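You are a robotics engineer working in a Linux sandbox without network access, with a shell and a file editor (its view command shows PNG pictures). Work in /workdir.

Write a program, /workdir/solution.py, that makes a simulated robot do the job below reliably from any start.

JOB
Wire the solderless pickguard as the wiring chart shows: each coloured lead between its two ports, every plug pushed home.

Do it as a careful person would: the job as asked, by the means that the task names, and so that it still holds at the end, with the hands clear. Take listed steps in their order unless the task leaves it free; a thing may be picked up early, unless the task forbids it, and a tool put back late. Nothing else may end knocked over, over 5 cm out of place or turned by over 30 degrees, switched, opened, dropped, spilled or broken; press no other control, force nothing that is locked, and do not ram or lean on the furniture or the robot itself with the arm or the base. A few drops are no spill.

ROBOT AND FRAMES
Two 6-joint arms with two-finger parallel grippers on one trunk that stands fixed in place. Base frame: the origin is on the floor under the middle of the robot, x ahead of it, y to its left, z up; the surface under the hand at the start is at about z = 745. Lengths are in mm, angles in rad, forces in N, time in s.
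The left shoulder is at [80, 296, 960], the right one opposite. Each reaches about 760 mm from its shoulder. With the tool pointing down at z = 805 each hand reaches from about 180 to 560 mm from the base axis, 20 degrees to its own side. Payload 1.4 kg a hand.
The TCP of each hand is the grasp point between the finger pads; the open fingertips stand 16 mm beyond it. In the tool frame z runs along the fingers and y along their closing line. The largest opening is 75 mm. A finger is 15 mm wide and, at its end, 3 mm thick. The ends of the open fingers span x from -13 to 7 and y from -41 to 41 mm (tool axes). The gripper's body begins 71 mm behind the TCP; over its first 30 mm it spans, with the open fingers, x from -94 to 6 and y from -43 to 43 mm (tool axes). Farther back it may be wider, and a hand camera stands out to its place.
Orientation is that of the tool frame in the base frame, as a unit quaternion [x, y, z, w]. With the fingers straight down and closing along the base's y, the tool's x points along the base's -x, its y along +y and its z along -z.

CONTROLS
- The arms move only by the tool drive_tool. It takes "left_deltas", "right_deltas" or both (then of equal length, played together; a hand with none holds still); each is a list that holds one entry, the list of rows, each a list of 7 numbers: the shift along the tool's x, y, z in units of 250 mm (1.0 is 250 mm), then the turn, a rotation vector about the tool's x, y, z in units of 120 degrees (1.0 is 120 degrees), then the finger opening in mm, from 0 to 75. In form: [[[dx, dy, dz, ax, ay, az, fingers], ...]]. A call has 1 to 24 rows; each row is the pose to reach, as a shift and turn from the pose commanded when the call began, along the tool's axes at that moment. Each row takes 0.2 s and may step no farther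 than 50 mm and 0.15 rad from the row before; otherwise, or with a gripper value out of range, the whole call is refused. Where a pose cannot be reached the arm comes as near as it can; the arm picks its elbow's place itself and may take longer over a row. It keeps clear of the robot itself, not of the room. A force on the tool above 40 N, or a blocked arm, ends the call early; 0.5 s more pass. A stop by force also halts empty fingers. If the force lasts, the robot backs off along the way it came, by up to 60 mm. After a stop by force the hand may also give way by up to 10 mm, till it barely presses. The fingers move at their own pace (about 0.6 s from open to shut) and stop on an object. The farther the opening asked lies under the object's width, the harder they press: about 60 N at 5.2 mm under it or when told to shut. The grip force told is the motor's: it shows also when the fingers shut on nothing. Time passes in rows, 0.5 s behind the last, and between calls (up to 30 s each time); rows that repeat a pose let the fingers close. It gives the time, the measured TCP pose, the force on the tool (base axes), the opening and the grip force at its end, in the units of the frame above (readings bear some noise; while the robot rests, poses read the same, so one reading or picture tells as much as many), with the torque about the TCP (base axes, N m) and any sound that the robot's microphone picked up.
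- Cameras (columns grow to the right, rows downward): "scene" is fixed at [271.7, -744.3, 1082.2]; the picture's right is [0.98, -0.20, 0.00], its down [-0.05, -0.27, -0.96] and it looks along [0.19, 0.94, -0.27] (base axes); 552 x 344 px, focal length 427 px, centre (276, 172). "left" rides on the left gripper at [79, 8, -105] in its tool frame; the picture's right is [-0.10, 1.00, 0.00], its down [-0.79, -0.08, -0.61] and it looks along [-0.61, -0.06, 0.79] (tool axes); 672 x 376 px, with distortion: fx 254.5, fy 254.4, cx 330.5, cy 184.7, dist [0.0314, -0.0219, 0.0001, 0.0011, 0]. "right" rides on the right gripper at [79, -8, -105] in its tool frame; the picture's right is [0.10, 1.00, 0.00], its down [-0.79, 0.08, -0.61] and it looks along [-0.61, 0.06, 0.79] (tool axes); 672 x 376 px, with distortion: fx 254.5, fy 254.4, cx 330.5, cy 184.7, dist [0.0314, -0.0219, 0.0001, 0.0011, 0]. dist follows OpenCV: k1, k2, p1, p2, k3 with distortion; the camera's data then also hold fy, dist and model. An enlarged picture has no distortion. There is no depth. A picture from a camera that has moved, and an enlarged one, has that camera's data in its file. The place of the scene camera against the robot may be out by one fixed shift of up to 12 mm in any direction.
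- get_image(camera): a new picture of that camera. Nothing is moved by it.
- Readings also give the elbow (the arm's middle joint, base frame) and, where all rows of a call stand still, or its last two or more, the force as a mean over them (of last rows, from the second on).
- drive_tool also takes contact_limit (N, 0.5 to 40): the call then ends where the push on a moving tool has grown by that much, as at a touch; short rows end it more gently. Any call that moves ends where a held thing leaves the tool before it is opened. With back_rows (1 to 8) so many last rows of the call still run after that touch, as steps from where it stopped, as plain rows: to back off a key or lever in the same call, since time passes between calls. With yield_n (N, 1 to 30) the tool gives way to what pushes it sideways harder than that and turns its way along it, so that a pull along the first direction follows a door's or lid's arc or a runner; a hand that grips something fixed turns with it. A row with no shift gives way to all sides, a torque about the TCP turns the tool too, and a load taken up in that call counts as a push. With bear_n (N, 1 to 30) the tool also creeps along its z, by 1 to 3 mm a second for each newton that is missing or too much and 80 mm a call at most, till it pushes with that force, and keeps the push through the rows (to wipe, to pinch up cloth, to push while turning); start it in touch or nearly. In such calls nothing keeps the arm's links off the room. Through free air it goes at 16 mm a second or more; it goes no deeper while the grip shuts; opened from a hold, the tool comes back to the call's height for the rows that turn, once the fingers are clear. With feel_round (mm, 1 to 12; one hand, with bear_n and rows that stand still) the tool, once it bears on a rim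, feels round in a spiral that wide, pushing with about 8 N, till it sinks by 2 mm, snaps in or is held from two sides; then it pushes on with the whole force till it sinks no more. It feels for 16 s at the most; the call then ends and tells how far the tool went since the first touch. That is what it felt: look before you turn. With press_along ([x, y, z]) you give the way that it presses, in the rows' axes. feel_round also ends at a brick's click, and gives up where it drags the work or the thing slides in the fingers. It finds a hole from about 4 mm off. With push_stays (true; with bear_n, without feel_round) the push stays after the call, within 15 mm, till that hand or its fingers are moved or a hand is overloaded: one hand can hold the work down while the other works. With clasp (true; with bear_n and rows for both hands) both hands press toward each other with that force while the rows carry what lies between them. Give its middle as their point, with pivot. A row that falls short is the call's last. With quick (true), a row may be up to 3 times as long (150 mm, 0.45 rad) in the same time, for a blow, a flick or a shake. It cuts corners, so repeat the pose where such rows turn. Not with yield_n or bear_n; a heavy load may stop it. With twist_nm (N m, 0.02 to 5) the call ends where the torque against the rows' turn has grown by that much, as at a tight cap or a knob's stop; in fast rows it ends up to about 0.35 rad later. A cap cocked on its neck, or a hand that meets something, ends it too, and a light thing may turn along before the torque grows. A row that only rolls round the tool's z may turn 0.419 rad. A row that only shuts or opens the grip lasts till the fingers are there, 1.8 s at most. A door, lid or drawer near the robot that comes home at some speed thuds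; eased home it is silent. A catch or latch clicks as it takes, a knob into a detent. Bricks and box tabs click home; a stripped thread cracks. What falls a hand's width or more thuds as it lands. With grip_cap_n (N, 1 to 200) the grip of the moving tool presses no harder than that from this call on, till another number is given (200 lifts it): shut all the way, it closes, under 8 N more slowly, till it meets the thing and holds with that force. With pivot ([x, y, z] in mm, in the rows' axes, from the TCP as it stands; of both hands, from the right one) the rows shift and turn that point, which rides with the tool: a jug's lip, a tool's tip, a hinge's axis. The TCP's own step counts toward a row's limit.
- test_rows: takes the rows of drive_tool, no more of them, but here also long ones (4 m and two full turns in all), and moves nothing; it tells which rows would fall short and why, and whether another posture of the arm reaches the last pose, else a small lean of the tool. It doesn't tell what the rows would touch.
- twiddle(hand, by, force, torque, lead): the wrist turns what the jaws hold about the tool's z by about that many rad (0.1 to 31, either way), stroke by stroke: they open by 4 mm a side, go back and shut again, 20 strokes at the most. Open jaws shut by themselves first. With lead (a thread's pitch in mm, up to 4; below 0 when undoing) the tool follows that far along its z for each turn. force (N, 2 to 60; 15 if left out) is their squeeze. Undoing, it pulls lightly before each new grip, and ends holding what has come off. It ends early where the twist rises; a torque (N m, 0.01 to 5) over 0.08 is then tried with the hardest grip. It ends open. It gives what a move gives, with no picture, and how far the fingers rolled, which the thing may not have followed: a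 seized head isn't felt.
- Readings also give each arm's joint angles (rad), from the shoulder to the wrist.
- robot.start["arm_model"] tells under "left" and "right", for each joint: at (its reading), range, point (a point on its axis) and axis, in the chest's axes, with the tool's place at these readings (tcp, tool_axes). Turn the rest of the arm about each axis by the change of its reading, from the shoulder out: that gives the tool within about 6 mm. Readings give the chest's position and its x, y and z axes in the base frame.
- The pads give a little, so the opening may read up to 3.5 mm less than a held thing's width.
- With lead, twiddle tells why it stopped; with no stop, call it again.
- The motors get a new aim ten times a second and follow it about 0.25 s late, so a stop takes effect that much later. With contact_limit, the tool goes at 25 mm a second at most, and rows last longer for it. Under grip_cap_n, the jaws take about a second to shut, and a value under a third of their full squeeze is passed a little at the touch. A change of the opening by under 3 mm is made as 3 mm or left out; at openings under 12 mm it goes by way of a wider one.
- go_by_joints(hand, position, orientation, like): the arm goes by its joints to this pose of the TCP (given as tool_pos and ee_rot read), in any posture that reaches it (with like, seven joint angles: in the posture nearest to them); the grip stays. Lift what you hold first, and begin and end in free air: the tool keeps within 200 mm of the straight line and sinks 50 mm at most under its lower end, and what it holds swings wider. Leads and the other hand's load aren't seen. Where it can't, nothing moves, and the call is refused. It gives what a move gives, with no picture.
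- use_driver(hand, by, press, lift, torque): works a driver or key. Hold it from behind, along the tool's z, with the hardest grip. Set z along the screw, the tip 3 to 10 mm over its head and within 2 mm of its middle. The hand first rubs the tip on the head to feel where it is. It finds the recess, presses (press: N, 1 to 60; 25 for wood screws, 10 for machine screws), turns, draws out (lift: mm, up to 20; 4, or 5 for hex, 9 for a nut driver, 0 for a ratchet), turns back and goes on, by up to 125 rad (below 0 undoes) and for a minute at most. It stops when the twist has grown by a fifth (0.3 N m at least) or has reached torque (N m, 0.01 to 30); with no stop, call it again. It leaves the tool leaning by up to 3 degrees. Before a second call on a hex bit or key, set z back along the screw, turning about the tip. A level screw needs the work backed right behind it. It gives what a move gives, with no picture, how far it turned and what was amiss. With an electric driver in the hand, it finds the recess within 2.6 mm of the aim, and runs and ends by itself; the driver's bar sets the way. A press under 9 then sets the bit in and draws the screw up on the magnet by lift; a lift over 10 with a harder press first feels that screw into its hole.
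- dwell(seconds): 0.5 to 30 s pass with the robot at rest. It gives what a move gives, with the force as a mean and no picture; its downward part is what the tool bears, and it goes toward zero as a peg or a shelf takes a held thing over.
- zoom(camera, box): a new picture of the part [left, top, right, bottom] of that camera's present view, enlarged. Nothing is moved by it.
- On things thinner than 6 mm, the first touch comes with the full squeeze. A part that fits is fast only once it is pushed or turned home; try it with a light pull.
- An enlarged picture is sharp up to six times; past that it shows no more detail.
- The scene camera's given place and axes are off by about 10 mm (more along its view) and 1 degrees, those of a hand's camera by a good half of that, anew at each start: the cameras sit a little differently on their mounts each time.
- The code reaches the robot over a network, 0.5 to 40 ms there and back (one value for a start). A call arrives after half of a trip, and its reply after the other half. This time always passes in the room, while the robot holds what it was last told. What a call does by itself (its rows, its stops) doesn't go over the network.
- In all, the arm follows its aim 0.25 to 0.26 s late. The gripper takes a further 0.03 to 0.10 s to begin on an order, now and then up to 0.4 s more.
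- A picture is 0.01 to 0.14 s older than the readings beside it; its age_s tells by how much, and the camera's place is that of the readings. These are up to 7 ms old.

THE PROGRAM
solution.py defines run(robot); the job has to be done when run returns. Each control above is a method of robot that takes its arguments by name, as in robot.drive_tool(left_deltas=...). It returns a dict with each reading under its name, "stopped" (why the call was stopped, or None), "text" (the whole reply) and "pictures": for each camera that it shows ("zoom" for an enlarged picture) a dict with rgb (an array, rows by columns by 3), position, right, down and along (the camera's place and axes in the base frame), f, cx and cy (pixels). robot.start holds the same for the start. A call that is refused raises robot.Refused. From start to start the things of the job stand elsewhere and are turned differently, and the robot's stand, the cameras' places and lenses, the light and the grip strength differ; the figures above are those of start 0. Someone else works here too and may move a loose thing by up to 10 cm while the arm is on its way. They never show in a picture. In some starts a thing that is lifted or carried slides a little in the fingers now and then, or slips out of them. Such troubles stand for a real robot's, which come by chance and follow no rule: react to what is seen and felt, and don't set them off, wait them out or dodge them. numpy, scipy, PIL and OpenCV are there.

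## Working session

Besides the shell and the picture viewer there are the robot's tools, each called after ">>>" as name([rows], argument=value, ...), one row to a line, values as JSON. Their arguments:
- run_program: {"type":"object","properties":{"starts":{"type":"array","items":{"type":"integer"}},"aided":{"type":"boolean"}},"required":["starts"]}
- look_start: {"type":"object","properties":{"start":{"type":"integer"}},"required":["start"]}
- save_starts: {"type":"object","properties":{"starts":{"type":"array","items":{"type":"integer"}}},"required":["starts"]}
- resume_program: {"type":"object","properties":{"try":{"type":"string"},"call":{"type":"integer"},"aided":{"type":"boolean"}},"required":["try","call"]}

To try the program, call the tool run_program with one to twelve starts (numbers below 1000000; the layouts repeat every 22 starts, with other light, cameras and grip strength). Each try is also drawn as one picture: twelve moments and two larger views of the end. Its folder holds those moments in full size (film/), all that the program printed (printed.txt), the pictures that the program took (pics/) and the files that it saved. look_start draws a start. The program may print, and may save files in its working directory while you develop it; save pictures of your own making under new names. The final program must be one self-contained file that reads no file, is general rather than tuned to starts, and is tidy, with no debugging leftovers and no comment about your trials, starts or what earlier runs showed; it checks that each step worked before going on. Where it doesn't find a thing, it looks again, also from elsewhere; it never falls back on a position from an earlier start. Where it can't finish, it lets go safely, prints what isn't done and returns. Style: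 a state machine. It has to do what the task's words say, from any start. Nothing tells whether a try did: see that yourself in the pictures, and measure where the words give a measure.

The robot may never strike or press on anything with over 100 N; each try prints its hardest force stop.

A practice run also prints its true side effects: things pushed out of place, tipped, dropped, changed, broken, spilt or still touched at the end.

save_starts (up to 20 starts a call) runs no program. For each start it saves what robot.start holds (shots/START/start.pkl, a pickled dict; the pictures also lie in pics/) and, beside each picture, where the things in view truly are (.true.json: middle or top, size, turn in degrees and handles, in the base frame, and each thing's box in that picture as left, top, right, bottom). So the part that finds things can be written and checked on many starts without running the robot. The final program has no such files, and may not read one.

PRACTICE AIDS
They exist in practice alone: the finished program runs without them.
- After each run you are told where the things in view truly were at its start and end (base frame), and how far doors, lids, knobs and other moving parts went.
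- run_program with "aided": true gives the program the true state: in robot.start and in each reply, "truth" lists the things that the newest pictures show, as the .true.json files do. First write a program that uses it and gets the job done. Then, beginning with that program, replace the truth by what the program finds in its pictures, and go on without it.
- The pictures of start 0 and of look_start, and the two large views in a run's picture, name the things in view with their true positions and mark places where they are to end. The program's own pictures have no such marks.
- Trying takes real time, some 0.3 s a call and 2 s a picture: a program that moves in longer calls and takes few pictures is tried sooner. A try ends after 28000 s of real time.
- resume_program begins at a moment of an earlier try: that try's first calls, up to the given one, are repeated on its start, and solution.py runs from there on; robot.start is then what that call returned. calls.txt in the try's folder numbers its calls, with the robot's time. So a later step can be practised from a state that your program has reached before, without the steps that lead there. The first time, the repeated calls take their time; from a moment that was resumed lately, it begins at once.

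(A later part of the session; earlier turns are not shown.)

```bash
cd /workdir; cat dev/head.txt dev/geo.py dev/model.py dev/hand.py
```

```text
"""Wire the solderless pickguard as its chart shows.

The hand cameras find the board, and fix each hand's true pose against it. One hand draws a plug
from the rack and lifts the lead; the other catches the hanging plug. Both plugs are then lined up
by sight and pushed home, one after the other. At the end every plug is looked at once more.
"""
import heapq
import re
from collections import Counter
from contextlib import contextmanager
from copy import copy
from enum import Enum
from functools import lru_cache, partial
from itertools import product

import cv2
import numpy as np
from numpy.lib.stride_tricks import sliding_window_view
from scipy.optimize import linear_sum_assignment
from scipy.spatial.distance import cdist
from scipy.spatial.transform import Rotation as Rot

# ---------------------------------------------------------------------------
# Frames
# ---------------------------------------------------------------------------

DEGREE = np.pi / 180


def frame(R=None, p=(0, 0, 0)):
    T = np.eye(4)
    if R is not None:
        T[:3, :3] = R
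    T[:3, 3] = p
    return T


def shift(x, y, z):
    return frame(p=(x, y, z))


def turn(axis, degrees):
    return frame(Rot.from_euler(axis, degrees, degrees=True).as_matrix())


def about(point, T):
    """The same motion, about another point than the origin."""
    return shift(*point) @ T @ shift(*-point)


def inv(T):
    return frame(T[:3, :3].T, -T[:3, :3].T @ T[:3, 3])


def apply(T, points):
    return np.asarray(points, float) @ T[:3, :3].T + T[:3, 3]


def twist(x):
    """The frame of a shift x[:3] and a rotation vector x[3:]."""
    return frame(Rot.from_rotvec(x[3:]).as_matrix(), x[:3])


def untwist(T):
    return np.r_[T[:3, 3], Rot.from_matrix(T[:3, :3]).as_rotvec()]


def blend(A, B, s):
    return A @ twist(untwist(inv(A) @ B) * s)


def unit(v):
    return v / np.maximum(np.linalg.norm(v, axis=-1, keepdims=True), 1e-9)


def angle(A, B):
    return float(np.degrees(np.linalg.norm(untwist(inv(A) @ B)[3:])))


class Chain:
    """The six moving joints of one arm, in the base frame: a swivel, three hinges in one plane, a yaw and a roll."""

    LEVEL = np.array([0, 0, np.pi / 2, 0, np.pi / 2, 0])

    def __init__(self, model, reading):
        chest = frame(np.array(reading["chest axes"]).T, reading["chest position"])
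        self.used = [i for i, (lo, hi) in enumerate(model["range"]) if hi > lo]
        self.at = np.array(model["at"])[self.used]
        self.low, self.high = np.array(model["range"])[self.used].T
        self.points = apply(chest, np.array(model["point"])[self.used])
        self.axes = unit(np.array(model["axis"])[self.used] @ chest[:3, :3].T)
        tool = Rot.from_matrix(np.array(model["tool_axes"]).T).as_matrix()
        self.tool = chest @ frame(tool, model["tcp"])
        self.cross = [np.cross(np.eye(3), a) for a in self.axes]
        self.level = self.links(self.LEVEL)

    def links(self, q):
        """The tool's frame, and a point and the direction of each joint's axis."""
        T, points, axes = np.eye(4), [], []
        for point, axis, K, a in zip(self.points, self.axes, self.cross, q - self.at):
            points.append(apply(T, point))
            axes.append(T[:3, :3] @ axis)
            R = np.eye(3) + np.sin(a) * K + (1 - np.cos(a)) * K @ K
            T = T @ frame(R, point - R @ point)
        return T @ self.tool, np.array(points), np.array(axes)

    def forward(self, q):
        """The tool's frame, and its Jacobian in base axes."""
        T, points, axes = self.links(q)
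        return T, np.vstack([np.cross(axes, T[:3, 3] - points).T, axes.T])

    def solve(self, goal):
        """The joint angles for a tool frame, whatever their ranges. The elbow is straight if it is too far away."""
        tool, points, axes = self.level
        motion, wrist = goal @ inv(tool), np.r_[points[4, :2], points[5, 2]]
        x, y, _ = apply(motion, wrist) - points[0]
        motion = about(points[0], turn("z", -np.arctan2(y, x) / DEGREE)) @ motion
        R = motion[:3, :3]
        pitch, yaw, roll = np.arctan2(-R[2, 0], R[0, 0]), np.arcsin(R[1, 0].clip(-1, 1)), np.arctan2(-R[1, 2], R[1, 1])
        shoulder, elbow, hinge, start, end = np.vstack([points[1:4], wrist, apply(motion, wrist)]) @ (1, 0, -1j)
        upper, lower, span = elbow - shoulder, hinge - elbow, end - (start - hinge) * np.exp(1j * pitch) - shoulder
        cosine = (abs(span) ** 2 - abs(upper) ** 2 - abs(lower) ** 2) / (2 * abs(upper * lower))
        bend = np.arccos(cosine.clip(-1, 1)) - np.angle(lower / upper)
        lift = np.angle(span / (upper + lower * np.exp(1j * bend)))
        senses = np.sign(axes[range(6), (2, 1, 1, 1, 2, 0)])
        return self.LEVEL + senses * (np.arctan2(y, x), lift, bend, pitch - lift - bend, yaw, roll)

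    def miss(self, q, goal):
        """The shift and turn that the tool still needs to reach a frame, and their Jacobian; a rad counts as 200 mm."""
        T, J = self.forward(q)
        scale = np.array([1, 1, 1, 200, 200, 200])
        return np.r_[(goal - T)[:3, 3], untwist(goal @ inv(T))[3:]] * scale, J * scale[:, None]

    def inverse(self, goal, q):
        """The joint angles within their ranges that come nearest to a tool frame. If it is far out of reach, near q."""
        q = min(self.solve(goal).clip(self.low, self.high), q, key=lambda q: np.linalg.norm(self.miss(q, goal)[0]))
        for _ in range(10):
            miss, J = self.miss(q, goal)
            if np.linalg.norm(miss) < 0.5:
                break
            J *= np.where(miss @ J > 0, q < self.high, q > self.low)
            damping = 100 * np.linalg.norm(miss) * np.eye(6)
            q = np.clip(q + np.linalg.solve(J.T @ J + damping, miss @ J), self.low, self.high)
        return q

    def room(self, goal):
        """How far the joints are from their ends, and the elbow from straight, in rad; negative if out of reach."""
        q = self.solve(goal)
        return min(*(q - self.low), *(self.high - q), q[2] - 0.5)

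    def faults(self, q):
        """How the usual faults of a soft arm shift and turn the tool, in its own axes: one column each."""
        T, points, axes = self.links(q)
        masses = [(1.2, (points[1] + points[2]) / 2, 2), (1.2, (points[2] + points[3]) / 2, 3),
                  (0.5, points[3], 4), (1.0, apply(T, (-44, 0, -110)), 6)]
        torque = sum(kg * (np.cross(at - points, (0, 0, -0.00981)) * axes).sum(1) * (np.arange(6) < carriers)
                     for kg, at, carriers in masses)
        to_tool = np.kron(np.eye(2), T[:3, :3].T)
        J = to_tool @ np.vstack([np.cross(axes, T[:3, 3] - points).T, axes.T]) * DEGREE
        stand = to_tool @ np.block([[np.eye(3), -np.cross(np.eye(3), T[:3, 3] - (420, 0, 780))], [np.zeros((3, 3)), np.eye(3)]])
        return np.hstack([J * 1.5, J * torque * (0, 0.15, 0.25, 0.7, 1, 1), J * (q - self.at) * 0.3,
                          stand * (12, 12, 12, DEGREE, DEGREE, 3 * DEGREE), np.diag([4, 4, 4, DEGREE, DEGREE, DEGREE])])
from geo import *

# ---------------------------------------------------------------------------
# The parts, in mm. The board's frame has its origin on the bench top, midway
# between the two racks, with x along the racked leads and z up.
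# ---------------------------------------------------------------------------

PORTS = {
    "SELECTOR N": (-37, 99), "SELECTOR M": (-37, 71), "SELECTOR B": (-37, 43), "SELECTOR OUT": (-37, 15),
    "NECK": (20, 90), "MIDDLE": (20, 32), "BRIDGE": (20, -26),
    "VOLUME IN": (-20, -24), "VOLUME OUT": (-20, -52), "VOLUME TONE": (-53, -38),
    "TREBLE IN": (-57, -81), "TREBLE OUT": (-57, -109), "BASS": (-101, -123),
    "JACK SIG": (22, -106), "JACK 9V": (22, -134), "BATTERY": (64, -120),
}
CHART = {
    "white": ("NECK", "SELECTOR N"), "yellow": ("MIDDLE", "SELECTOR M"), "red": ("BRIDGE", "SELECTOR B"),
    "blue": ("SELECTOR OUT", "VOLUME IN"), "green": ("VOLUME TONE", "TREBLE IN"), "orange": ("TREBLE OUT", "BASS"),
    "purple": ("VOLUME OUT", "JACK SIG"), "black": ("BATTERY", "JACK 9V"),
}
COLOURS = {
    "white": (0.93, 0.93, 0.97), "yellow": (0.99, 0.82, 0.19), "red": (0.69, 0.19, 0.17), "blue": (0.22, 0.36, 0.68),
    "green": (0.26, 0.47, 0.25), "orange": (0.93, 0.49, 0.17), "purple": (0.43, 0.26, 0.53),
    "black": (0.22, 0.18, 0.17), "wood": (0.74, 0.57, 0.41),
}
CIRCUIT_BOARDS = [(-68, -26, 2, 112), (-79, -11, -65, -11), (-86, -46, -121, -69), (-120, -90, -140, -106),
                  (-9, 33, -147, -93)]
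RACK_ROWS, RACK_ENDS = (205, 243, 281, 319, -205, -243, -281, -319), (-80, 80)
PORT_TOP, DECK, RACK_TOP, BASE_TOP = 57.1, 46.65, 14.0, 10.0
RACK_HOLES = {f"rack {x:+d} {y:+d}": (x, y) for y in RACK_ROWS for x in RACK_ENDS}
HOLES = {**{name: np.array([*xy, PORT_TOP]) for name, xy in PORTS.items()},
         **{name: np.array([*xy, RACK_TOP]) for name, xy in RACK_HOLES.items()}}

# A plug's frame lies under its body, with x toward the cord and the nose down.
NOSE, BODY, CORD = 7.0, 17.0, 147.5
BOOT, MIDDLE = np.array([7.5, 0.0, 12.0]), np.array([0.0, 0.0, 8.5])
STRAIGHT = unit(np.array([1.0, 0.0, 0.17]))

DARK, LIGHT, ANY = (0.33, 0.33, 0.33), (-0.33, -0.33, -0.33), (0.0, 0.0, 0.0)
GREEN, WHITE, WOOD = (1.0, -0.4, 0.0), (-0.7, 0.3, -0.3), (-0.6, 0.0, 1.2)
UP = np.array([0.0, 0.0, 1.0])


class Edges:
    """Points along edges. One shows where the eye is before its face `front` and behind its face `back`.

    `out` points away from the part, `round` is the edge's radius, and `colour` weighs the change of
    red, green and blue on the way out.
    """

    FIELDS = ("point", "along", "out", "front", "back", "round", "colour")

    def __init__(self, *arrays):
        for name, array in zip(self.FIELDS, arrays):
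            setattr(self, name, np.asarray(array, float))

    def __len__(self):
        return len(self.point)

    def __getitem__(self, which):
        return Edges(*(getattr(self, name)[which] for name in self.FIELDS))

    @classmethod
    def join(cls, parts):
        return cls(*(np.concatenate([getattr(part, name) for part in parts]) for name in cls.FIELDS))

    @classmethod
    def line(cls, a, b, out, colour, step, front=None, back=None, radius=0.0):
        a, b = np.array(a, float), np.array(b, float)
        n = max(1, round(np.linalg.norm(b - a) / step))
        points = a + (np.arange(n)[:, None] + 0.5) / n * (b - a)
        same = (unit(b - a), out, np.zeros(3) if front is None else front, np.zeros(3) if back is None else back)
        return cls(points, *(np.tile(v, (n, 1)) for v in same), np.full(n, radius), np.tile(colour, (n, 1)))

    @classmethod
    def rim(cls, x0, x1, y0, y1, z, colour, step, margin, side=0):
        """A level rectangle: all of it (side 0), or where its walls are hidden (1) or seen (-1)."""
        parts = []
        for a, b, out in (((x0, y0 + margin), (x0, y1 - margin), (-1, 0, 0)), ((x1, y0 + margin), (x1, y1 - margin), (1, 0, 0)),
                          ((x0 + margin, y0), (x1 - margin, y0), (0, -1, 0)), ((x0 + margin, y1), (x1 - margin, y1), (0, 1, 0))):
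            parts.append(cls.line((*a, z), (*b, z), out, colour, step, UP, side * np.array(out)))
        return cls.join(parts)

    @classmethod
    def box(cls, bounds, colour, step, radius=0.0, margin=0.7):
        """The outline of a box, from whichever side it is seen."""
        ends = np.reshape(bounds, (3, 2)) + [radius, -radius]
        parts = []
        for k in range(3):
            i, j = (k + 1) % 3, (k + 2) % 3
            for si, sj in ((0, 0), (0, 1), (1, 0), (1, 1)):
                a, b = np.zeros(3), np.zeros(3)
                a[[i, j, k]] = ends[i, si], ends[j, sj], ends[k, 0] + margin
                b[[i, j, k]] = ends[i, si], ends[j, sj], ends[k, 1] - margin
                m, n = np.eye(3)[i] * (2 * si - 1), np.eye(3)[j] * (2 * sj - 1)
                if b[k] > a[k]:
                    parts += [cls.line(a, b, m + n, colour, step, f, g, radius) for f, g in ((m, n), (n, m))]
        return cls.join(parts)

    @property
    def surface(self):
        return self.point + unit(self.out) * self.round[:, None]

    def moved(self, T):
        R = T[:3, :3].T
        return Edges(apply(T, self.point), self.along @ R, self.out @ R, self.front @ R, self.back @ R,
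                     self.round, self.colour)

    def seen_from(self, eye):
        view = eye - self.point
        return self[((self.front * view).sum(1) >= 0) & ((self.back * view).sum(1) <= 0)]


def behind(points, eye, boxes, gap=1.5):
    """Which points have one of the boxes (rows of x0, x1, y0, y1, z0, z1) between them and the eye."""
    ray = eye - points + 1e-6
    start = (points + unit(ray) * gap)[:, None]
    t0, t1 = (boxes[:, 0::2] - start) / ray[:, None], (boxes[:, 1::2] - start) / ray[:, None]
    return (np.maximum(t0, t1).min(2) > np.maximum(np.minimum(t0, t1).max(2), 0)).any(1)


def board_model():
    """The edges of the fixed parts, and the boxes that may hide them."""
    edges, boxes = [], []
    for x, y in PORTS.values():
        boxes.append((x - 7.35, x + 7.35, y - 8.35, y + 8.35, DECK - 0.6, PORT_TOP))
        edges.append(Edges.box(boxes[-1], WHITE, 2.2, 0.6))
        edges.append(Edges.rim(x - 2.7, x + 2.7, y - 4.03, y + 4.03, PORT_TOP + 0.2, DARK, 0.9, 0.7))
    for x, y in RACK_HOLES.values():
        edges.append(Edges.rim(x - 3.25, x + 3.25, y - 4.75, y + 4.75, RACK_TOP, DARK, 1.2, 1.0))
    for outline in CIRCUIT_BOARDS:
        boxes.append((*outline, DECK - 1.6, DECK))
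        edges.append(Edges.box(boxes[-1], GREEN, 3.5, margin=1.5))
    for name in ("NECK", "MIDDLE", "BRIDGE"):
        y = PORTS[name][1]
        boxes.append((5, 79, y - 9, y + 9, DECK - 12, DECK))
        for s, x in ((-1, 10.8), (1, 73.2)):
            edges.append(Edges.line((11, y + 10 * s, DECK), (73, y + 10 * s, DECK), (0, s, 0), DARK, 4, UP, (0, s, 0)))
            for a in np.linspace(-1.3, 1.3, 8):
                out = np.array([s * np.cos(a), np.sin(a), 0])
                mid, half = (x, y, DECK) + 10 * out, np.cross(UP, out)
                edges.append(Edges.line(mid - half, mid + half, out, DARK, 4, UP, out))
    boxes.append((52, 117, -137, -103, BASE_TOP, DECK))
    edges.append(Edges.box(boxes[-1], DARK, 4, 1.0))
    for outline, top in (((-130, 122, -160, 160), BASE_TOP), ((-100, 100, 188, 336), RACK_TOP),
                         ((-100, 100, -336, -188), RACK_TOP)):
        boxes.append((*outline, 0, top))
        edges += [Edges.rim(*outline, top, WOOD, 4, 3, 1), Edges.rim(*outline, top, LIGHT, 4, 3, -1)]
    boxes += [(-75, 92, -68, 118, 31, 34), (-5, 29, -137, -103, BASE_TOP, DECK - 2)]
    return Edges.join(edges), np.array(boxes, float)


def finger_edges(opening):
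    """The outline of the fingertips as the hand's camera sees it, in the tool's frame."""
    parts = []
    for s in (-1, 1):
        y = s * opening / 2
        parts += [Edges.line((5, y, 16), (-4, y, 16), (0, -s, 0), DARK, 0.8),
                  Edges.line((-7, y + s * 0.1, 14), (-25, y + s * 0.1, -5), (0, -s, 0), DARK, 2),
< truncated lines 321-348 >
..._body(bottom):
    return Edges.join([Edges.box((-5, 5, -6, 6, bottom, BODY - 0.2), ANY, STEP, 1.0, 0.2),
                       Edges.rim(-4.45, 4.45, -5.45, 5.45, BODY, ANY, STEP, 0.6, -1)])


def underside(x, y, z):
    return Edges.rim(-x, x, -y, y, -z, ANY, STEP, 0.4, -1).moved(turn("x", 180))


STEP = 0.45
STANDING_BODY = plug_body(0)
LOOSE_BODY = Edges.join([plug_body(-0.6), underside(4.4, 5.4, -0.6)])
LOOSE_NOSE = Edges.join([Edges.box((-2, 2, -3.5, 3.5, -NOSE, -0.4), ANY, STEP, 0.4, 0.1), underside(1.85, 3.35, -NOSE)])
PLUG_BOXES = np.array([(-4.8, 4.8, -5.8, 5.8, -0.6, BODY), (-2, 2, -3.5, 3.5, -NOSE, -0.6), (5, 12, -1.5, 1.5, 10.3, 13.3)])


def standing_plug(eye):
    """The edges that show of a plug whose nose is in a hole."""
    return STANDING_BODY.seen_from(eye)


def loose_plug(eye):
    """The edges that show of a free plug with the first piece of its cord. Those of its outline are round."""
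    boot = BOOT - 0.3 * UP
    side = unit(np.cross((1, 0, 0), eye - boot))
    cord = Edges.join([Edges.line(boot + (a, 0, 0) + s * flare * side, boot + (b, 0, 0), s * side, ANY, STEP, radius=radius)
                       for s in (-1, 1) for a, b, radius, flare in ((-2.2, 0.2, 1.8, 0.4), (1.2, 6, 1.25, 0))])
    return Edges.join([part[~behind(part.surface, eye, np.delete(PLUG_BOXES, k, 0), 0.1)]
                       for k, part in enumerate((LOOSE_BODY.seen_from(eye), LOOSE_NOSE.seen_from(eye), cord))])


def plug_outline(eye):
    """The outline of a free plug in a picture whose red shows the body and whose green the nose."""
    edges = loose_plug(eye)
    edges.colour = -np.eye(3)[(edges.point[:, 2] < 0) * 1]
    return edges[edges.round > 0]
from vision import *

# ---------------------------------------------------------------------------
# One arm with its gripper and camera
# ---------------------------------------------------------------------------


class Trouble(Exception):
    """A step did not work."""


class Stopped(Trouble):
    """The robot ended a move early."""


class Missed(Trouble):
    """A plug did not go into its port."""


class OutOfReach(Trouble):
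    """An arm fell short of a row; `row` tells of which."""

    def __init__(self, name, row):
        super().__init__(f"the {name} hand cannot reach where it is to go")
        self.row = row


def pointing(place, lean=0.0, yaw=0.0):
    """The tool frame with the fingers down, leaning away from the robot by `lean` degrees."""
    return shift(*place) @ turn("z", yaw) @ turn("y", 180 - lean)


def play(moves):
    """Play a row for each aim in `moves`, a list of aims for each hand."""
    lead = next(iter(moves))
    for first in range(0, len(moves[lead]), 24):
        parts = {hand: aims[first:first + 24] for hand, aims in moves.items()}
        reply = lead.robot.drive_tool(**{f"{hand.name}_deltas": [[hand.row(aim) for aim in part]] for hand, part in parts.items()})
        short = re.search(r"(left|right) hand out of reach\D*(\d+)", reply["text"])
        for hand in lead.bench.hands:
            hand.take(reply)
        lead.bench.sounds += " ".join(re.findall(r"heard:.*", reply["text"]))
        for hand, part in parts.items():
            hand.aim = hand.read @ twist(hand.lag) if reply["stopped"] or short else part[-1]
        lead.bench.note('drive', lead, reply=reply)  # DEV
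        if reply["stopped"]:
            raise Stopped(reply["stopped"])
        if short:
            raise OutOfReach(short[1], first + int(short[2]) - 1)


def rows_through(moves, pace):
    """Fill in rows between the aims, as many for each hand."""
    rows = {hand: [] for hand in moves}
    for aims in zip(*moves.values()):
        starts = [rows[hand][-1] if rows[hand] else hand.aim for hand in moves]
        steps = np.array([untwist(inv(start) @ aim) for start, aim in zip(starts, aims)])
        n = int((np.linalg.norm(steps.reshape(-1, 2, 3), axis=2) / (pace, 0.11)).max()) + 1
        for hand, start, aim in zip(moves, starts, aims):
            rows[hand] += [blend(start, aim, (k + 1) / n) for k in range(n)]
    return rows


def go_together(moves, pace=25.0):
    """Take one hand or both through free air along poses. A piece of the way that is out of reach is cut."""
    if any(strikes(pose) for poses in moves.values() for pose in poses):
        raise Trouble("a hand would strike the bench or the chart")
    rows = rows_through({hand: [hand.aim_for(pose) for pose in poses] for hand, poses in moves.items()}, pace)
    for cut in (2, 3, 4, 6, None):
        try:
            play(rows)
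            break
        except OutOfReach as trouble:
            if all(np.linalg.norm((hand.aim - aims[-1])[:3, 3]) < 12 for hand, aims in rows.items()):
                break
            if cut is None:
                raise
            rows = rows_through({hand: aims[trouble.row + cut:] or aims[-1:] for hand, aims in rows.items()}, pace)
    for hand in moves:
        hand.note_lag(0.4)
        hand.creeps = 0


class Hand:
    """Frames are in the board's frame, except `read` and `aim`, which are the robot's own figures."""

    MAX_LAG = np.array([10, 10, 10, 0.05, 0.05, 0.05])
    NOISE = np.array([0.8, 0.8, 0.8, 0.0044, 0.0044, 0.0044])
    PLAY = np.array([0.01, 0.004, 0.004, 0.008, 0.018, 0.018])

    def __init__(self, robot, name, bench):
        self.robot, self.name, self.bench = robot, name, bench
        self.side = 1 if name == "left" else -1
        self.chain = Chain(robot.start["arm_model"][name], robot.start)
        self.take(robot.start)
        self.aim, self.opening, self.lag, self.creeps = self.read.copy(), 75.0, np.zeros(6), 0
        self.given_mount = self.mount = inv(self.read) @ Shot(robot.start["pictures"][name]).read
        self.mount_share = 0.3
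        self.fixes, self.fault_sizes, self.latest = [], np.zeros(30), (np.zeros(3), np.zeros(6))
        self.plug, self.hold, self.square, self.missed = None, None, False, False
        self.wide, self.close, self.white = None, None, None

    @property
    def other(self):
        return next(hand for hand in self.bench.hands if hand is not self)

    def take(self, reply):
        get = lambda key: reply[f"{self.name}_{key}"]
        self.read = frame(Rot.from_quat(get("ee_rot")).as_matrix(), get("tool_pos"))
        self.width, self.force = get("gripper_width"), np.array(get("wrist_force"))
        self.joints = np.array(get("joint angles"))[self.chain.used]

    # The readings are some millimetres and degrees out. Each fix by the camera tells by how much.
    # The arm's faults are estimated from all fixes, and what they leave unexplained holds near the last one.

    def error(self, read, q):
        at, rest = self.latest
        return twist(self.chain.faults(q) @ self.fault_sizes + rest * np.exp(-np.sum((read[:3, 3] - at) ** 2) / 70 ** 2))

    def learn(self, pose, keep=True):
        at, faults = self.read[:3, 3].copy(), self.chain.faults(self.joints)
        error = untwist(inv(self.bench.base @ self.read) @ pose)
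        if keep:
            self.fixes = [fix for fix in self.fixes if np.linalg.norm(fix[0] - at) > 12]
            self.fixes.append((at, faults / self.NOISE[:, None], error / self.NOISE))
            A, b = np.vstack([fix[1] for fix in self.fixes]), np.hstack([fix[2] for fix in self.fixes])
            weight = np.ones(len(b))
            for _ in range(3):
                self.fault_sizes = np.linalg.solve((A.T * weight) @ A + np.eye(A.shape[1]), (A.T * weight) @ b)
                weight = 1 / (1 + ((A @ self.fault_sizes - b) / 3) ** 2)
        self.latest = at, error - faults @ self.fault_sizes

    @property
    def pose(self):
        return self.bench.base @ self.read @ self.error(self.read, self.joints)

    def reading_for(self, pose):
        read = plain = inv(self.bench.base) @ pose
        for _ in range(2):
            read = plain @ inv(self.error(read, self.chain.solve(read).clip(self.chain.low, self.chain.high)))
        return read

    def room(self, pose):
        return -1 if strikes(pose) else self.chain.room(self.reading_for(pose))

    def swing(self, start, goal, number=6):
        """Poses from a start to a goal along which all joints turn evenly, so that none is asked beyond its end."""
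        ends = [self.chain.inverse(self.reading_for(pose), self.joints) for pose in (start, goal)]
        reads = [(self.chain.forward(q)[0], q) for q in np.linspace(*ends, number)]
        return [self.bench.base @ read @ self.error(read, q) for read, q in reads]

    # Moving. The soft joints come to rest short of their aim, by `lag`.

    def aim_for(self, pose):
        return self.reading_for(pose) @ twist(self.lag)

    def note_lag(self, gain):
        self.lag += gain * np.clip(untwist(inv(self.read) @ self.aim) - self.lag, -self.MAX_LAG, self.MAX_LAG)

    def row(self, aim):
        step = untwist(inv(self.aim) @ aim) / ([250] * 3 + [2 * np.pi / 3] * 3)
        return [*map(float, step), self.opening]

    def go(self, poses, opening=None, pace=25.0):
        self.opening = self.opening if opening is None else float(opening)
        go_together({self: poses}, pace)

    def settle(self):
        play({self: [self.aim] * 3})

    def grip(self, opening):
        self.opening = float(opening)
        self.settle()

    def upward(self, mm):
        """The shift that takes an aim up by so much."""
        return shift(*(self.read[:3, :3] @ self.pose[2, :3] * mm))

    def rise(self, mm, pace=2.0):
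        play(rows_through({self: [self.upward(mm) @ self.aim]}, pace))

    def creep(self, pose, beyond=0.0):
        """Come down to a pose close by, and `beyond` it, with the play of each joint always taken up the same way."""
        aim = self.aim_for(pose)
        q = self.chain.inverse(aim, self.joints)
        J = self.chain.forward(q)[1]
        lift = np.linalg.lstsq(J, (0, 0, 6, 0, 0, 0), rcond=None)[0].clip(-0.05, 0.05)
        back = lift + self.PLAY * (1, *np.sign(lift[1:4]), -np.sign(J[:3, 0] @ J[:3, 4]), 1)
        near = [aim @ inv(self.chain.forward(q)[0]) @ self.chain.forward(q + k * back)[0] for k in (1, 0.7, 0.45, 0.25, 0.1, 0)]
        down = [self.upward(-mm) @ aim for mm in np.linspace(0, beyond, int(np.ceil(beyond / 1.5)) + 1)[1:]]
        play({self: rows_through({self: near[:1]}, 8)[self] + near + down})
        if not beyond:
            self.creeps += 1
            self.note_lag(1 / min(self.creeps, 5))

    # Looking

    def shot(self, point=None, zoom=1.0):
        """A picture, enlarged about a point given in the tool's frame."""
        box = np.array([0, 0, 672, 376])
        if point is not None:
            seen, half = apply(inv(self.mount), point), np.array([336, 189]) / zoom
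            middle = np.clip(seen[:2] / seen[2] * 254.5 + (330.5, 184.7), half, box[2:] - half)
            box = np.r_[middle - half, middle + half]
        picture = self.robot.zoom(camera=self.name, box=[int(v) for v in box])["pictures"]["zoom"]
        shot = Shot(picture)
        shot.picture = picture  # DEV
        return self.mask(shot)

    def mask(self, shot, margin=1.2):
        """Mark where the grippers hide the view; the margin is in mm at the fingertips."""
        hulls = [apply(inv(self.mount), hull) for hull in hand_hulls(self.width)]
        beside = inv(self.pose @ self.mount) @ self.other.pose
        if np.linalg.norm(beside[:3, 3]) < 260:
            hulls += [hull for hull in (apply(beside, h) for h in hand_hulls(self.other.width)) if hull[:, 2].min() > 10]
        shot.covered = shot.silhouette(hulls, margin * shot.f / 145)
        return shot

    def calibrate(self):
        """Find the camera's place on the gripper from the look of the fingertips. Tells whether they showed well."""
        shot, edges, fits = self.shot((0, 0, 8), 2.2), finger_edges(self.width), []
        shot.covered[:] = 0
        for depth in range(-18, 19, 6):
            start = self.given_mount @ shift(0, 0, depth)
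            start = slid(start, shot, Trace(shot, edges, start).best_shift(shot.f * 0.1), 140 - depth)
            fits.append(Fit([shot], lambda eye: edges, self.given_mount, doubt(np.eye(4), 10, 0.7), (6, 4, 3, 2, 2), start))
        best = max(fits, key=lambda fit: fit.good)
        self.bench.note('calibrate', self, fit=best)  # DEV
        if best.share > self.mount_share:
            self.mount, self.mount_share = best.camera, best.share
        return best.share > 0.75

    def fit_board(self, prior, information, reach, step, variants):
        """The best fit of the board to the wide picture, searched within `reach` pixels of each variant of the prior."""
        starts = []
        for camera in (prior @ variant for variant in variants):
            trace = Trace(self.wide, self.bench.edges(camera[:3, 3]), camera)
            if len(trace) < 60:
                raise Trouble(f"the {self.name} camera does not face the board")
            score, pixels = trace.match(reach, step)
            starts.append((score, slid(camera, self.wide, pixels, np.median(trace.edges.point[:, 2]))))
        fits = [Fit([self.wide], self.bench.edges, prior, information, (7, 5, 4, 3, 2, 2), start)
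                for _, start in sorted(starts, key=lambda item: -item[0])[:4]]
        return max(fits, key=lambda fit: fit.share)

    def sight_board(self):
        """Take a wide picture and fit the board to it, searching farther if it is not where it is expected."""
        self.wide, prior = self.shot(), self.pose @ self.mount
        fit = self.fit_board(prior, doubt(inv(self.mount), 4, 1.5), 8, 1, [np.eye(4)])
        if fit.share < 0.62:
            variants = [shift(0, 0, depth) @ turn("z", roll) for depth in (-15, 0, 15) for roll in (-4, 0, 4)]
            fit = max(fit, self.fit_board(prior, doubt(inv(self.mount), 15, 4), 45, 3, variants), key=lambda fit: fit.share)
        return fit

    def fix(self, close=None, keep=True):
        """Find the tool's pose from a picture of the board; with `close`, also from an enlarged one about that point."""
        fit = self.sight_board()
        if fit.share < 0.48 or np.linalg.norm((fit.camera @ inv(self.mount) - self.pose)[:3, 3]) > 5:
            self.bench.note('again', self, fit=fit)  # DEV
            self.settle()
            fit = self.sight_board()
        prior = self.pose @ self.mount  # DEV
        if fit.share < 0.48:
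            self.bench.note('lost', self, fit=fit)  # DEV
            raise Trouble(f"the {self.name} camera does not recognise the board")
        if close is not None:
            fit = self.look_closely(close, fit.camera)
        self.bench.note('fix', self, fit=fit, prior=prior, close=close)  # DEV
        self.learn(fit.camera @ inv(self.mount), keep)

    def look_closely(self, point, camera):
        """Enlarge the view about a point, and fit the board to that and to the wide picture."""
        self.close = self.shot(point, 5.5)
        return Fit([self.wide, self.close], self.bench.edges, camera, doubt(inv(self.mount), 4, 1.5), (4, 3, 2, 2))
```

```bash
cd /workdir; sed -n 160,196p dev/model.py; cat dev/skills.py
```

```text
                  Edges.line((6.5, y + s * 0.7, 15.5), (6.5, y + s * 2.3, 15.5), (1, 0, 1), DARK, 0.25)]
    return Edges.join(parts)


def hand_hulls(opening):
    """Corner points of the two fingers and of the gripper's body, in the tool's frame."""
    finger = np.array([(7, 0, 16), (7, 3.5, 16), (-6, 0, 16), (-6, 3.5, 16), (7, 0, -55), (7, 21, -55),
                       (-75, 0, -55), (-75, 21, -55)]) + (0, opening / 2, 0)
    body = [(x, y, z) for x in (-94, 7) for y in (-60, 60) for z in (-52, -100)]
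    return [finger, finger * (1, -1, 1), np.array(body, float)]


def hand_points(opening):
    """Points all over a gripper and its camera, in the tool's frame."""
    fingers = [(x, side * (opening / 2 + y), 16 - back) for back in range(0, 71, 14) for side in (-1, 1)
               for x in np.linspace(7, -6 - back, 2 + back // 14) for y in (0, 3.5 + back / 4)]
    boxes = np.mgrid[-94:9:17, -51:52:17, -200:-55:18], np.mgrid[24:100:18, -34:35:17, -135:-80:18]
    return np.vstack([fingers, *(box.reshape(3, -1).T for box in boxes)])


def strikes(pose):
    """Whether a gripper at a pose would be down in the bench, or in the chart that leans behind the board."""
    x, _, z = apply(pose, [(0, 0, 16), *product((-94, 7), (-51, 51), (-55, -200)), *product([100], (-34, 34), (-80, -135))]).T
    return ((z < -4) | (z < 275) & (x > 150 + 0.45 * z)).any()


def plug_body(bottom):
    return Edges.join([Edges.box((-5, 5, -6, 6, bottom, BODY - 0.2), ANY, STEP, 1.0, 0.2),
                       Edges.rim(-4.45, 4.45, -5.45, 5.45, BODY, ANY, STEP, 0.6, -1)])


def underside(x, y, z):
    return Edges.rim(-x, x, -y, y, -z, ANY, STEP, 0.4, -1).moved(turn("x", 180))


STEP = 0.45
STANDING_BODY = plug_body(0)
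from plugs import *

# ---------------------------------------------------------------------------
# Moving one plug from hole to hole
# ---------------------------------------------------------------------------

OPEN = 24.0
TRAVEL = 140.0
PADS = np.array([0.5, 0.0, 10.5])
NOSE_VIEW = (2, 0, 20)
HOVER = 3.5
STIFFNESS = 1.5
LEANS = (12, 16, 20, 24, 28, 32)
AIMS = ((0.4, 0), (0.4, 0), (0.4, 0), (1.3, 0), (-0.6, 0), (0.4, 0.7), (0.4, -0.7), (2.0, 0), (-1.5, 0))


def grasp_pose(place, lean, height=0.0):
    """The tool frame that holds an upright plug standing at a place."""
    return pointing(place + (10.5 + height) * UP, lean) @ shift(*-PADS)


def upright_hold(lean):
    """A plug's frame in the tool's frame, with its cord leading away from the camera."""
    return inv(grasp_pose(np.zeros(3), lean))


def lean_of(hold):
    return np.degrees(np.arctan2(-hold[0, 2], -hold[2, 2]))


def is_square(hold):
    """Whether a hold serves to plug in: across the plug's width, from its top, and with the cord away from the camera."""
    return hold[1, 1] > 0.9 and 5 < lean_of(hold) < 40


def width_in(hold):
    """How wide a plug is between the pads."""
    return np.abs(hold[1, :3]) @ (10, 12, NOSE + BODY)


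def squared(hold):
    """A plug's frame in the tool's frame as the flat pads leave it."""
    up = unit(hold[:3, 2] * (1, 0, 1))
    side = np.array([0, np.sign(hold[1, 1]), 0])
    return frame(np.c_[np.cross(side, up), side, up], hold[:3, 3] * (1, 0, 1))


def shut_on(hand, plug, seen, square):
    """Grip a plug that has the given frame. Only a square hold, across its width and facing ahead, serves to plug it in."""
    hand.grip(0)
    if not (9.0 < hand.width < 12.2 if square else hand.width > 7):
        raise Trouble(f"the fingers did not close on the {plug.colour} plug")
    hold = inv(hand.pose) @ seen
    hand.plug, hand.hold, hand.square, hand.missed = plug, squared(hold) if square else hold, square, False


def let_go(hand):
    hand.grip(max(OPEN, hand.opening))
    hand.plug = None


def raised(pose):
    """A pose lifted to the height for travel; the hand leans more, as its wrist needs that."""
    rise = max(0, TRAVEL - pose[2, 3])
    return about(pose[:3, 3] + rise * UP, turn("y", -min(12, rise / 6))) @ shift(0, 0, rise) @ pose


def resting_pose(hand):
    return hand.bench.base @ pointing((290, 330 * hand.side, 990), 20)


def resting(hand):
    return np.linalg.norm((hand.pose - resting_pose(hand))[:3, 3]) < 40


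def gap(*hands):
    """How far two grippers are apart, each given as its pose and its opening."""
    return cdist(*(apply(pose, hand_points(opening)) for pose, opening in hands)).min()


def ways_out(hand):
    """Ways to rest for a hand that is close by the other, high above the bench. Each begins with a swing outward."""
    outward = about(apply(hand.bench.base, hand.chain.points[0]), turn("z", 25 * hand.side))
    for rise, back in product((0, 70, -70), (0, 60)):
        aside = outward @ shift(0, 0, rise) @ hand.pose @ shift(0, 0, -back)
        if rise == back == 0 or hand.room(aside) > 0:
            yield hand.swing(hand.pose, aside) + hand.swing(aside, resting_pose(hand))


def rest(hand):
    """Take an empty hand up and out of the other's way."""
    beside = hand.other.pose, hand.other.width
    if resting(hand):
        return
    if hand.pose[2, 3] > 270 and gap((hand.pose, hand.width), beside) < 120:
        way = max(ways_out(hand), key=lambda way: min(40, *(gap((pose, hand.width), beside) for pose in way[1:])))
    else:
        way = hand.swing(raised(hand.pose), resting_pose(hand))
    hand.go(way, pace=40)


def withdraw(hand):
    """Open the hand, draw it back along its fingers and take it out of the way."""
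    let_go(hand)
    if not resting(hand):
        hand.go(hand.swing(hand.pose, hand.pose @ shift(0, 0, -40)), pace=10)
        rest(hand)


def travel(hand, goal, opening):
    """Take the empty hand up, across and down to a pose."""
    rest(hand.other)
    start = hand.pose
    if np.linalg.norm(goal[:2, 3] - start[:2, 3]) > 12:
        hand.go([raised(start), raised(goal)], opening, pace=35)
        hand.fix()
    hand.go([goal], opening)


def inspect(hand, plug, lean):
    """Look at a plug from close above its hole, if need be from two places. Gives its frame, or None if it is gone.

    Cords may hide the edges of a plug in a port, so that one counts as gone only if the port looks empty.
    """
    place, gone = HOLES[plug.hole], plug.hole in RACK_HOLES
    for back, height in ((0, 20), (7, 34)):
        travel(hand, grasp_pose(place - (back, 0, 0), lean, height), OPEN)
        hand.fix(apply(inv(hand.pose), place + 9 * UP))
        standing = sight_standing(hand, plug, hand.pose @ hand.mount)
        if standing is not None:
            return standing
        gone = gone or looks_empty(hand, plug.hole)
    if not gone:
        return plug.frame_in(plug.hole)
    print(f"the {plug.colour} plug is not in {plug.hole}")
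    plug.hole, plug.proud = None, False
    return None


def grasp(hand, plug, lean):
    """Grip a plug in its hole. Tells whether it stood there."""
    standing = inspect(hand, plug, lean)
    if standing is None:
        return False
    goal = grasp_pose(standing[:3, 3], lean)
    for _ in range(5):
        hand.creep(goal)
        hand.fix()
        if (np.abs(goal[:3, 3] - hand.pose[:3, 3]) < (1.4, 2.0, 1.0)).all():
            break
    shut_on(hand, plug, frame(plug.frame_in(plug.hole)[:3, :3], standing[:3, 3]), plug.facing > 0)
    return True


def draw(hand):
    """Draw the gripped plug out of its hole."""
    hand.bench.sounds = ""
    for rise in (17, 6, 6) if hand.plug.hole in PORTS else (11,):
        hand.rise(rise, pace=3)
        if "pop" in hand.bench.sounds:
            break
    hand.plug.hole, hand.plug.proud = None, False
    if hand.square:
        hand.fix(NOSE_VIEW)
        sight_held(hand)


def carry_path(bench, start, goal):
    """Places for a held plug on its way, with its nose clear of all that stands there."""
    n = int(np.linalg.norm((goal - start)[:2]) / 8) + 2
    places = np.linspace(start, goal, n)
    need = bench.clear_height(places) + NOSE + 8
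    apart = np.linalg.norm(places[:, None, :2] - places[:, :2], axis=2)
    places[:, 2] = np.maximum(places[:, 2], (need - 1.0 * apart).max(1))
    return [*places, goal]


def carry(hand, hole, way=()):
    """Bring the held plug upright over a hole, by way of other places. Up there it is tilted, if the arm needs that."""
    start, goal = hand.pose @ hand.hold, hand.plug.frame_in(hole, NOSE + 10)
    for tilt in (0, 10, 20, 30):
        stops = [frame(goal[:3, :3], place) @ turn("y", -tilt) for place in way]
        stops = [stop for stop in stops if hand.room(stop @ inv(hand.hold)) > 0.12]
        if len(stops) == len(way):
            break
    poses = []
    for a, b in zip((start, *stops), (*stops, goal)):
        places = carry_path(hand.bench, a[:3, 3], b[:3, 3])
        poses += [frame(blend(a, b, (k + 1) / len(places))[:3, :3], place) @ inv(hand.hold) for k, place in enumerate(places)]
    hand.bench.note('carry', hand, tilt=tilt, stops=len(stops), of=len(way))  # DEV
    hand.go(poses, pace=12)
    hand.fix()


def nose_from(hand, hole):
    """Where the tip of the held plug's nose is, from the mouth of a hole."""
    return apply(hand.pose @ hand.hold, -NOSE * UP) - HOLES[hole]


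def snapped(hand):
    return hand.bench.sounds.rfind("snap") > hand.bench.sounds.rfind("pop")


def rock(hand):
    """Rock a pressed plug about its nose, and ease it toward the shoulder. A soft arm jams it against the port's far wall."""
    start, inward = hand.aim, unit((hand.chain.points[0] - hand.read[:3, 3]) * (1, 1, 0))
    rocked = start @ about(apply(hand.hold, -NOSE * UP), turn("y", 4))
    play(rows_through({hand: [rocked, shift(*(3 * inward)) @ rocked, shift(*(5 * inward)) @ start, start]}, 3))


def press(hand, free, depth):
    """Push the held plug down till it resists firmly, and ease off till it barely presses. Gives the depth that is left.

    `free` is the force before any touch, and `depth` how far below the port's mouth the nose is aimed.
    """
    home, push = lambda: hand.plug.hole or snapped(hand), lambda: hand.force[2] - free
    while push() < (18 if home() else 23) and depth < 33:
        hand.rise(-4, pace=2)
        depth += 4
    hand.bench.note('push', hand, depth=depth, force=hand.force[2] - free, snapped=snapped(hand))  # DEV
    if home():
        hand.rise(depth - NOSE - 5, pace=4)
        return NOSE + 5
    ease = max(0, push() - 7) / STIFFNESS
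    rock(hand)
    hand.bench.note('rocked', hand, force=hand.force[2] - free, snapped=snapped(hand))  # DEV
    if not home():
        hand.rise(ease, pace=4)
        depth -= ease
    return press(hand, free, depth) if home() else depth


def line_up(hand, hole, offset):
    """Bring the held plug's nose just over a port. Gives the tool's pose for that."""
    over = lambda: shift(*offset, 0) @ hand.plug.frame_in(hole, NOSE + HOVER) @ inv(hand.hold)
    for _ in range(4):
        hand.creep(over())
        hand.fix(NOSE_VIEW)
        sight_held(hand)
        hand.bench.note('line', hand, miss=nose_from(hand, hole), F=hand.force)  # DEV
        if np.abs(nose_from(hand, hole) - (*offset, HOVER)).max() < 2.5:
            break
    while hand.creeps < 3:
        hand.creep(over())
        hand.bench.note('line', hand, miss=nose_from(hand, hole))  # DEV
    return over()


def insert(hand, hole):
    """Push the held plug home in a port. Where it lands on the rim, that tells how far from the camera it sits."""
    plug = hand.plug
    for offset in AIMS:
        over = line_up(hand, hole, offset)
        free, hand.bench.sounds = hand.force[2], ""
        try:
            hand.creep(over, HOVER + 11)
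            depth = press(hand, free, 11)
        except Stopped:
            if not snapped(hand):
                raise
            depth = press(hand, free, NOSE + 3)
        plug.hole = hole if snapped(hand) else None
        hand.fix(NOSE_VIEW, keep=False)
        sight_held(hand)
        height = nose_from(hand, hole)[2]
        hand.bench.note('sunk', hand, nose=nose_from(hand, hole), F=hand.force)  # DEV
        if plug.hole:
            plug.proud = height > 1.7 - NOSE
            return
        sight = unit(apply(hand.hold, -NOSE * UP) - hand.mount[:3, 3])
        error = np.interp(height, (-7, -2, 2, 7), (-6, -1, 1, 6))
        hand.hold = shift(*(sight * -error / (hand.pose[2, :3] @ sight))) @ hand.hold
        hand.rise(max(depth, 0) + 8, pace=4)
    hand.square, hand.missed = not hand.missed, True
    raise Missed(f"the {plug.colour} plug does not go into {hole}")


def leave(hand):
    """Take the hand off a seated plug."""
    let_go(hand)
    hand.rise(28, pace=8)
```

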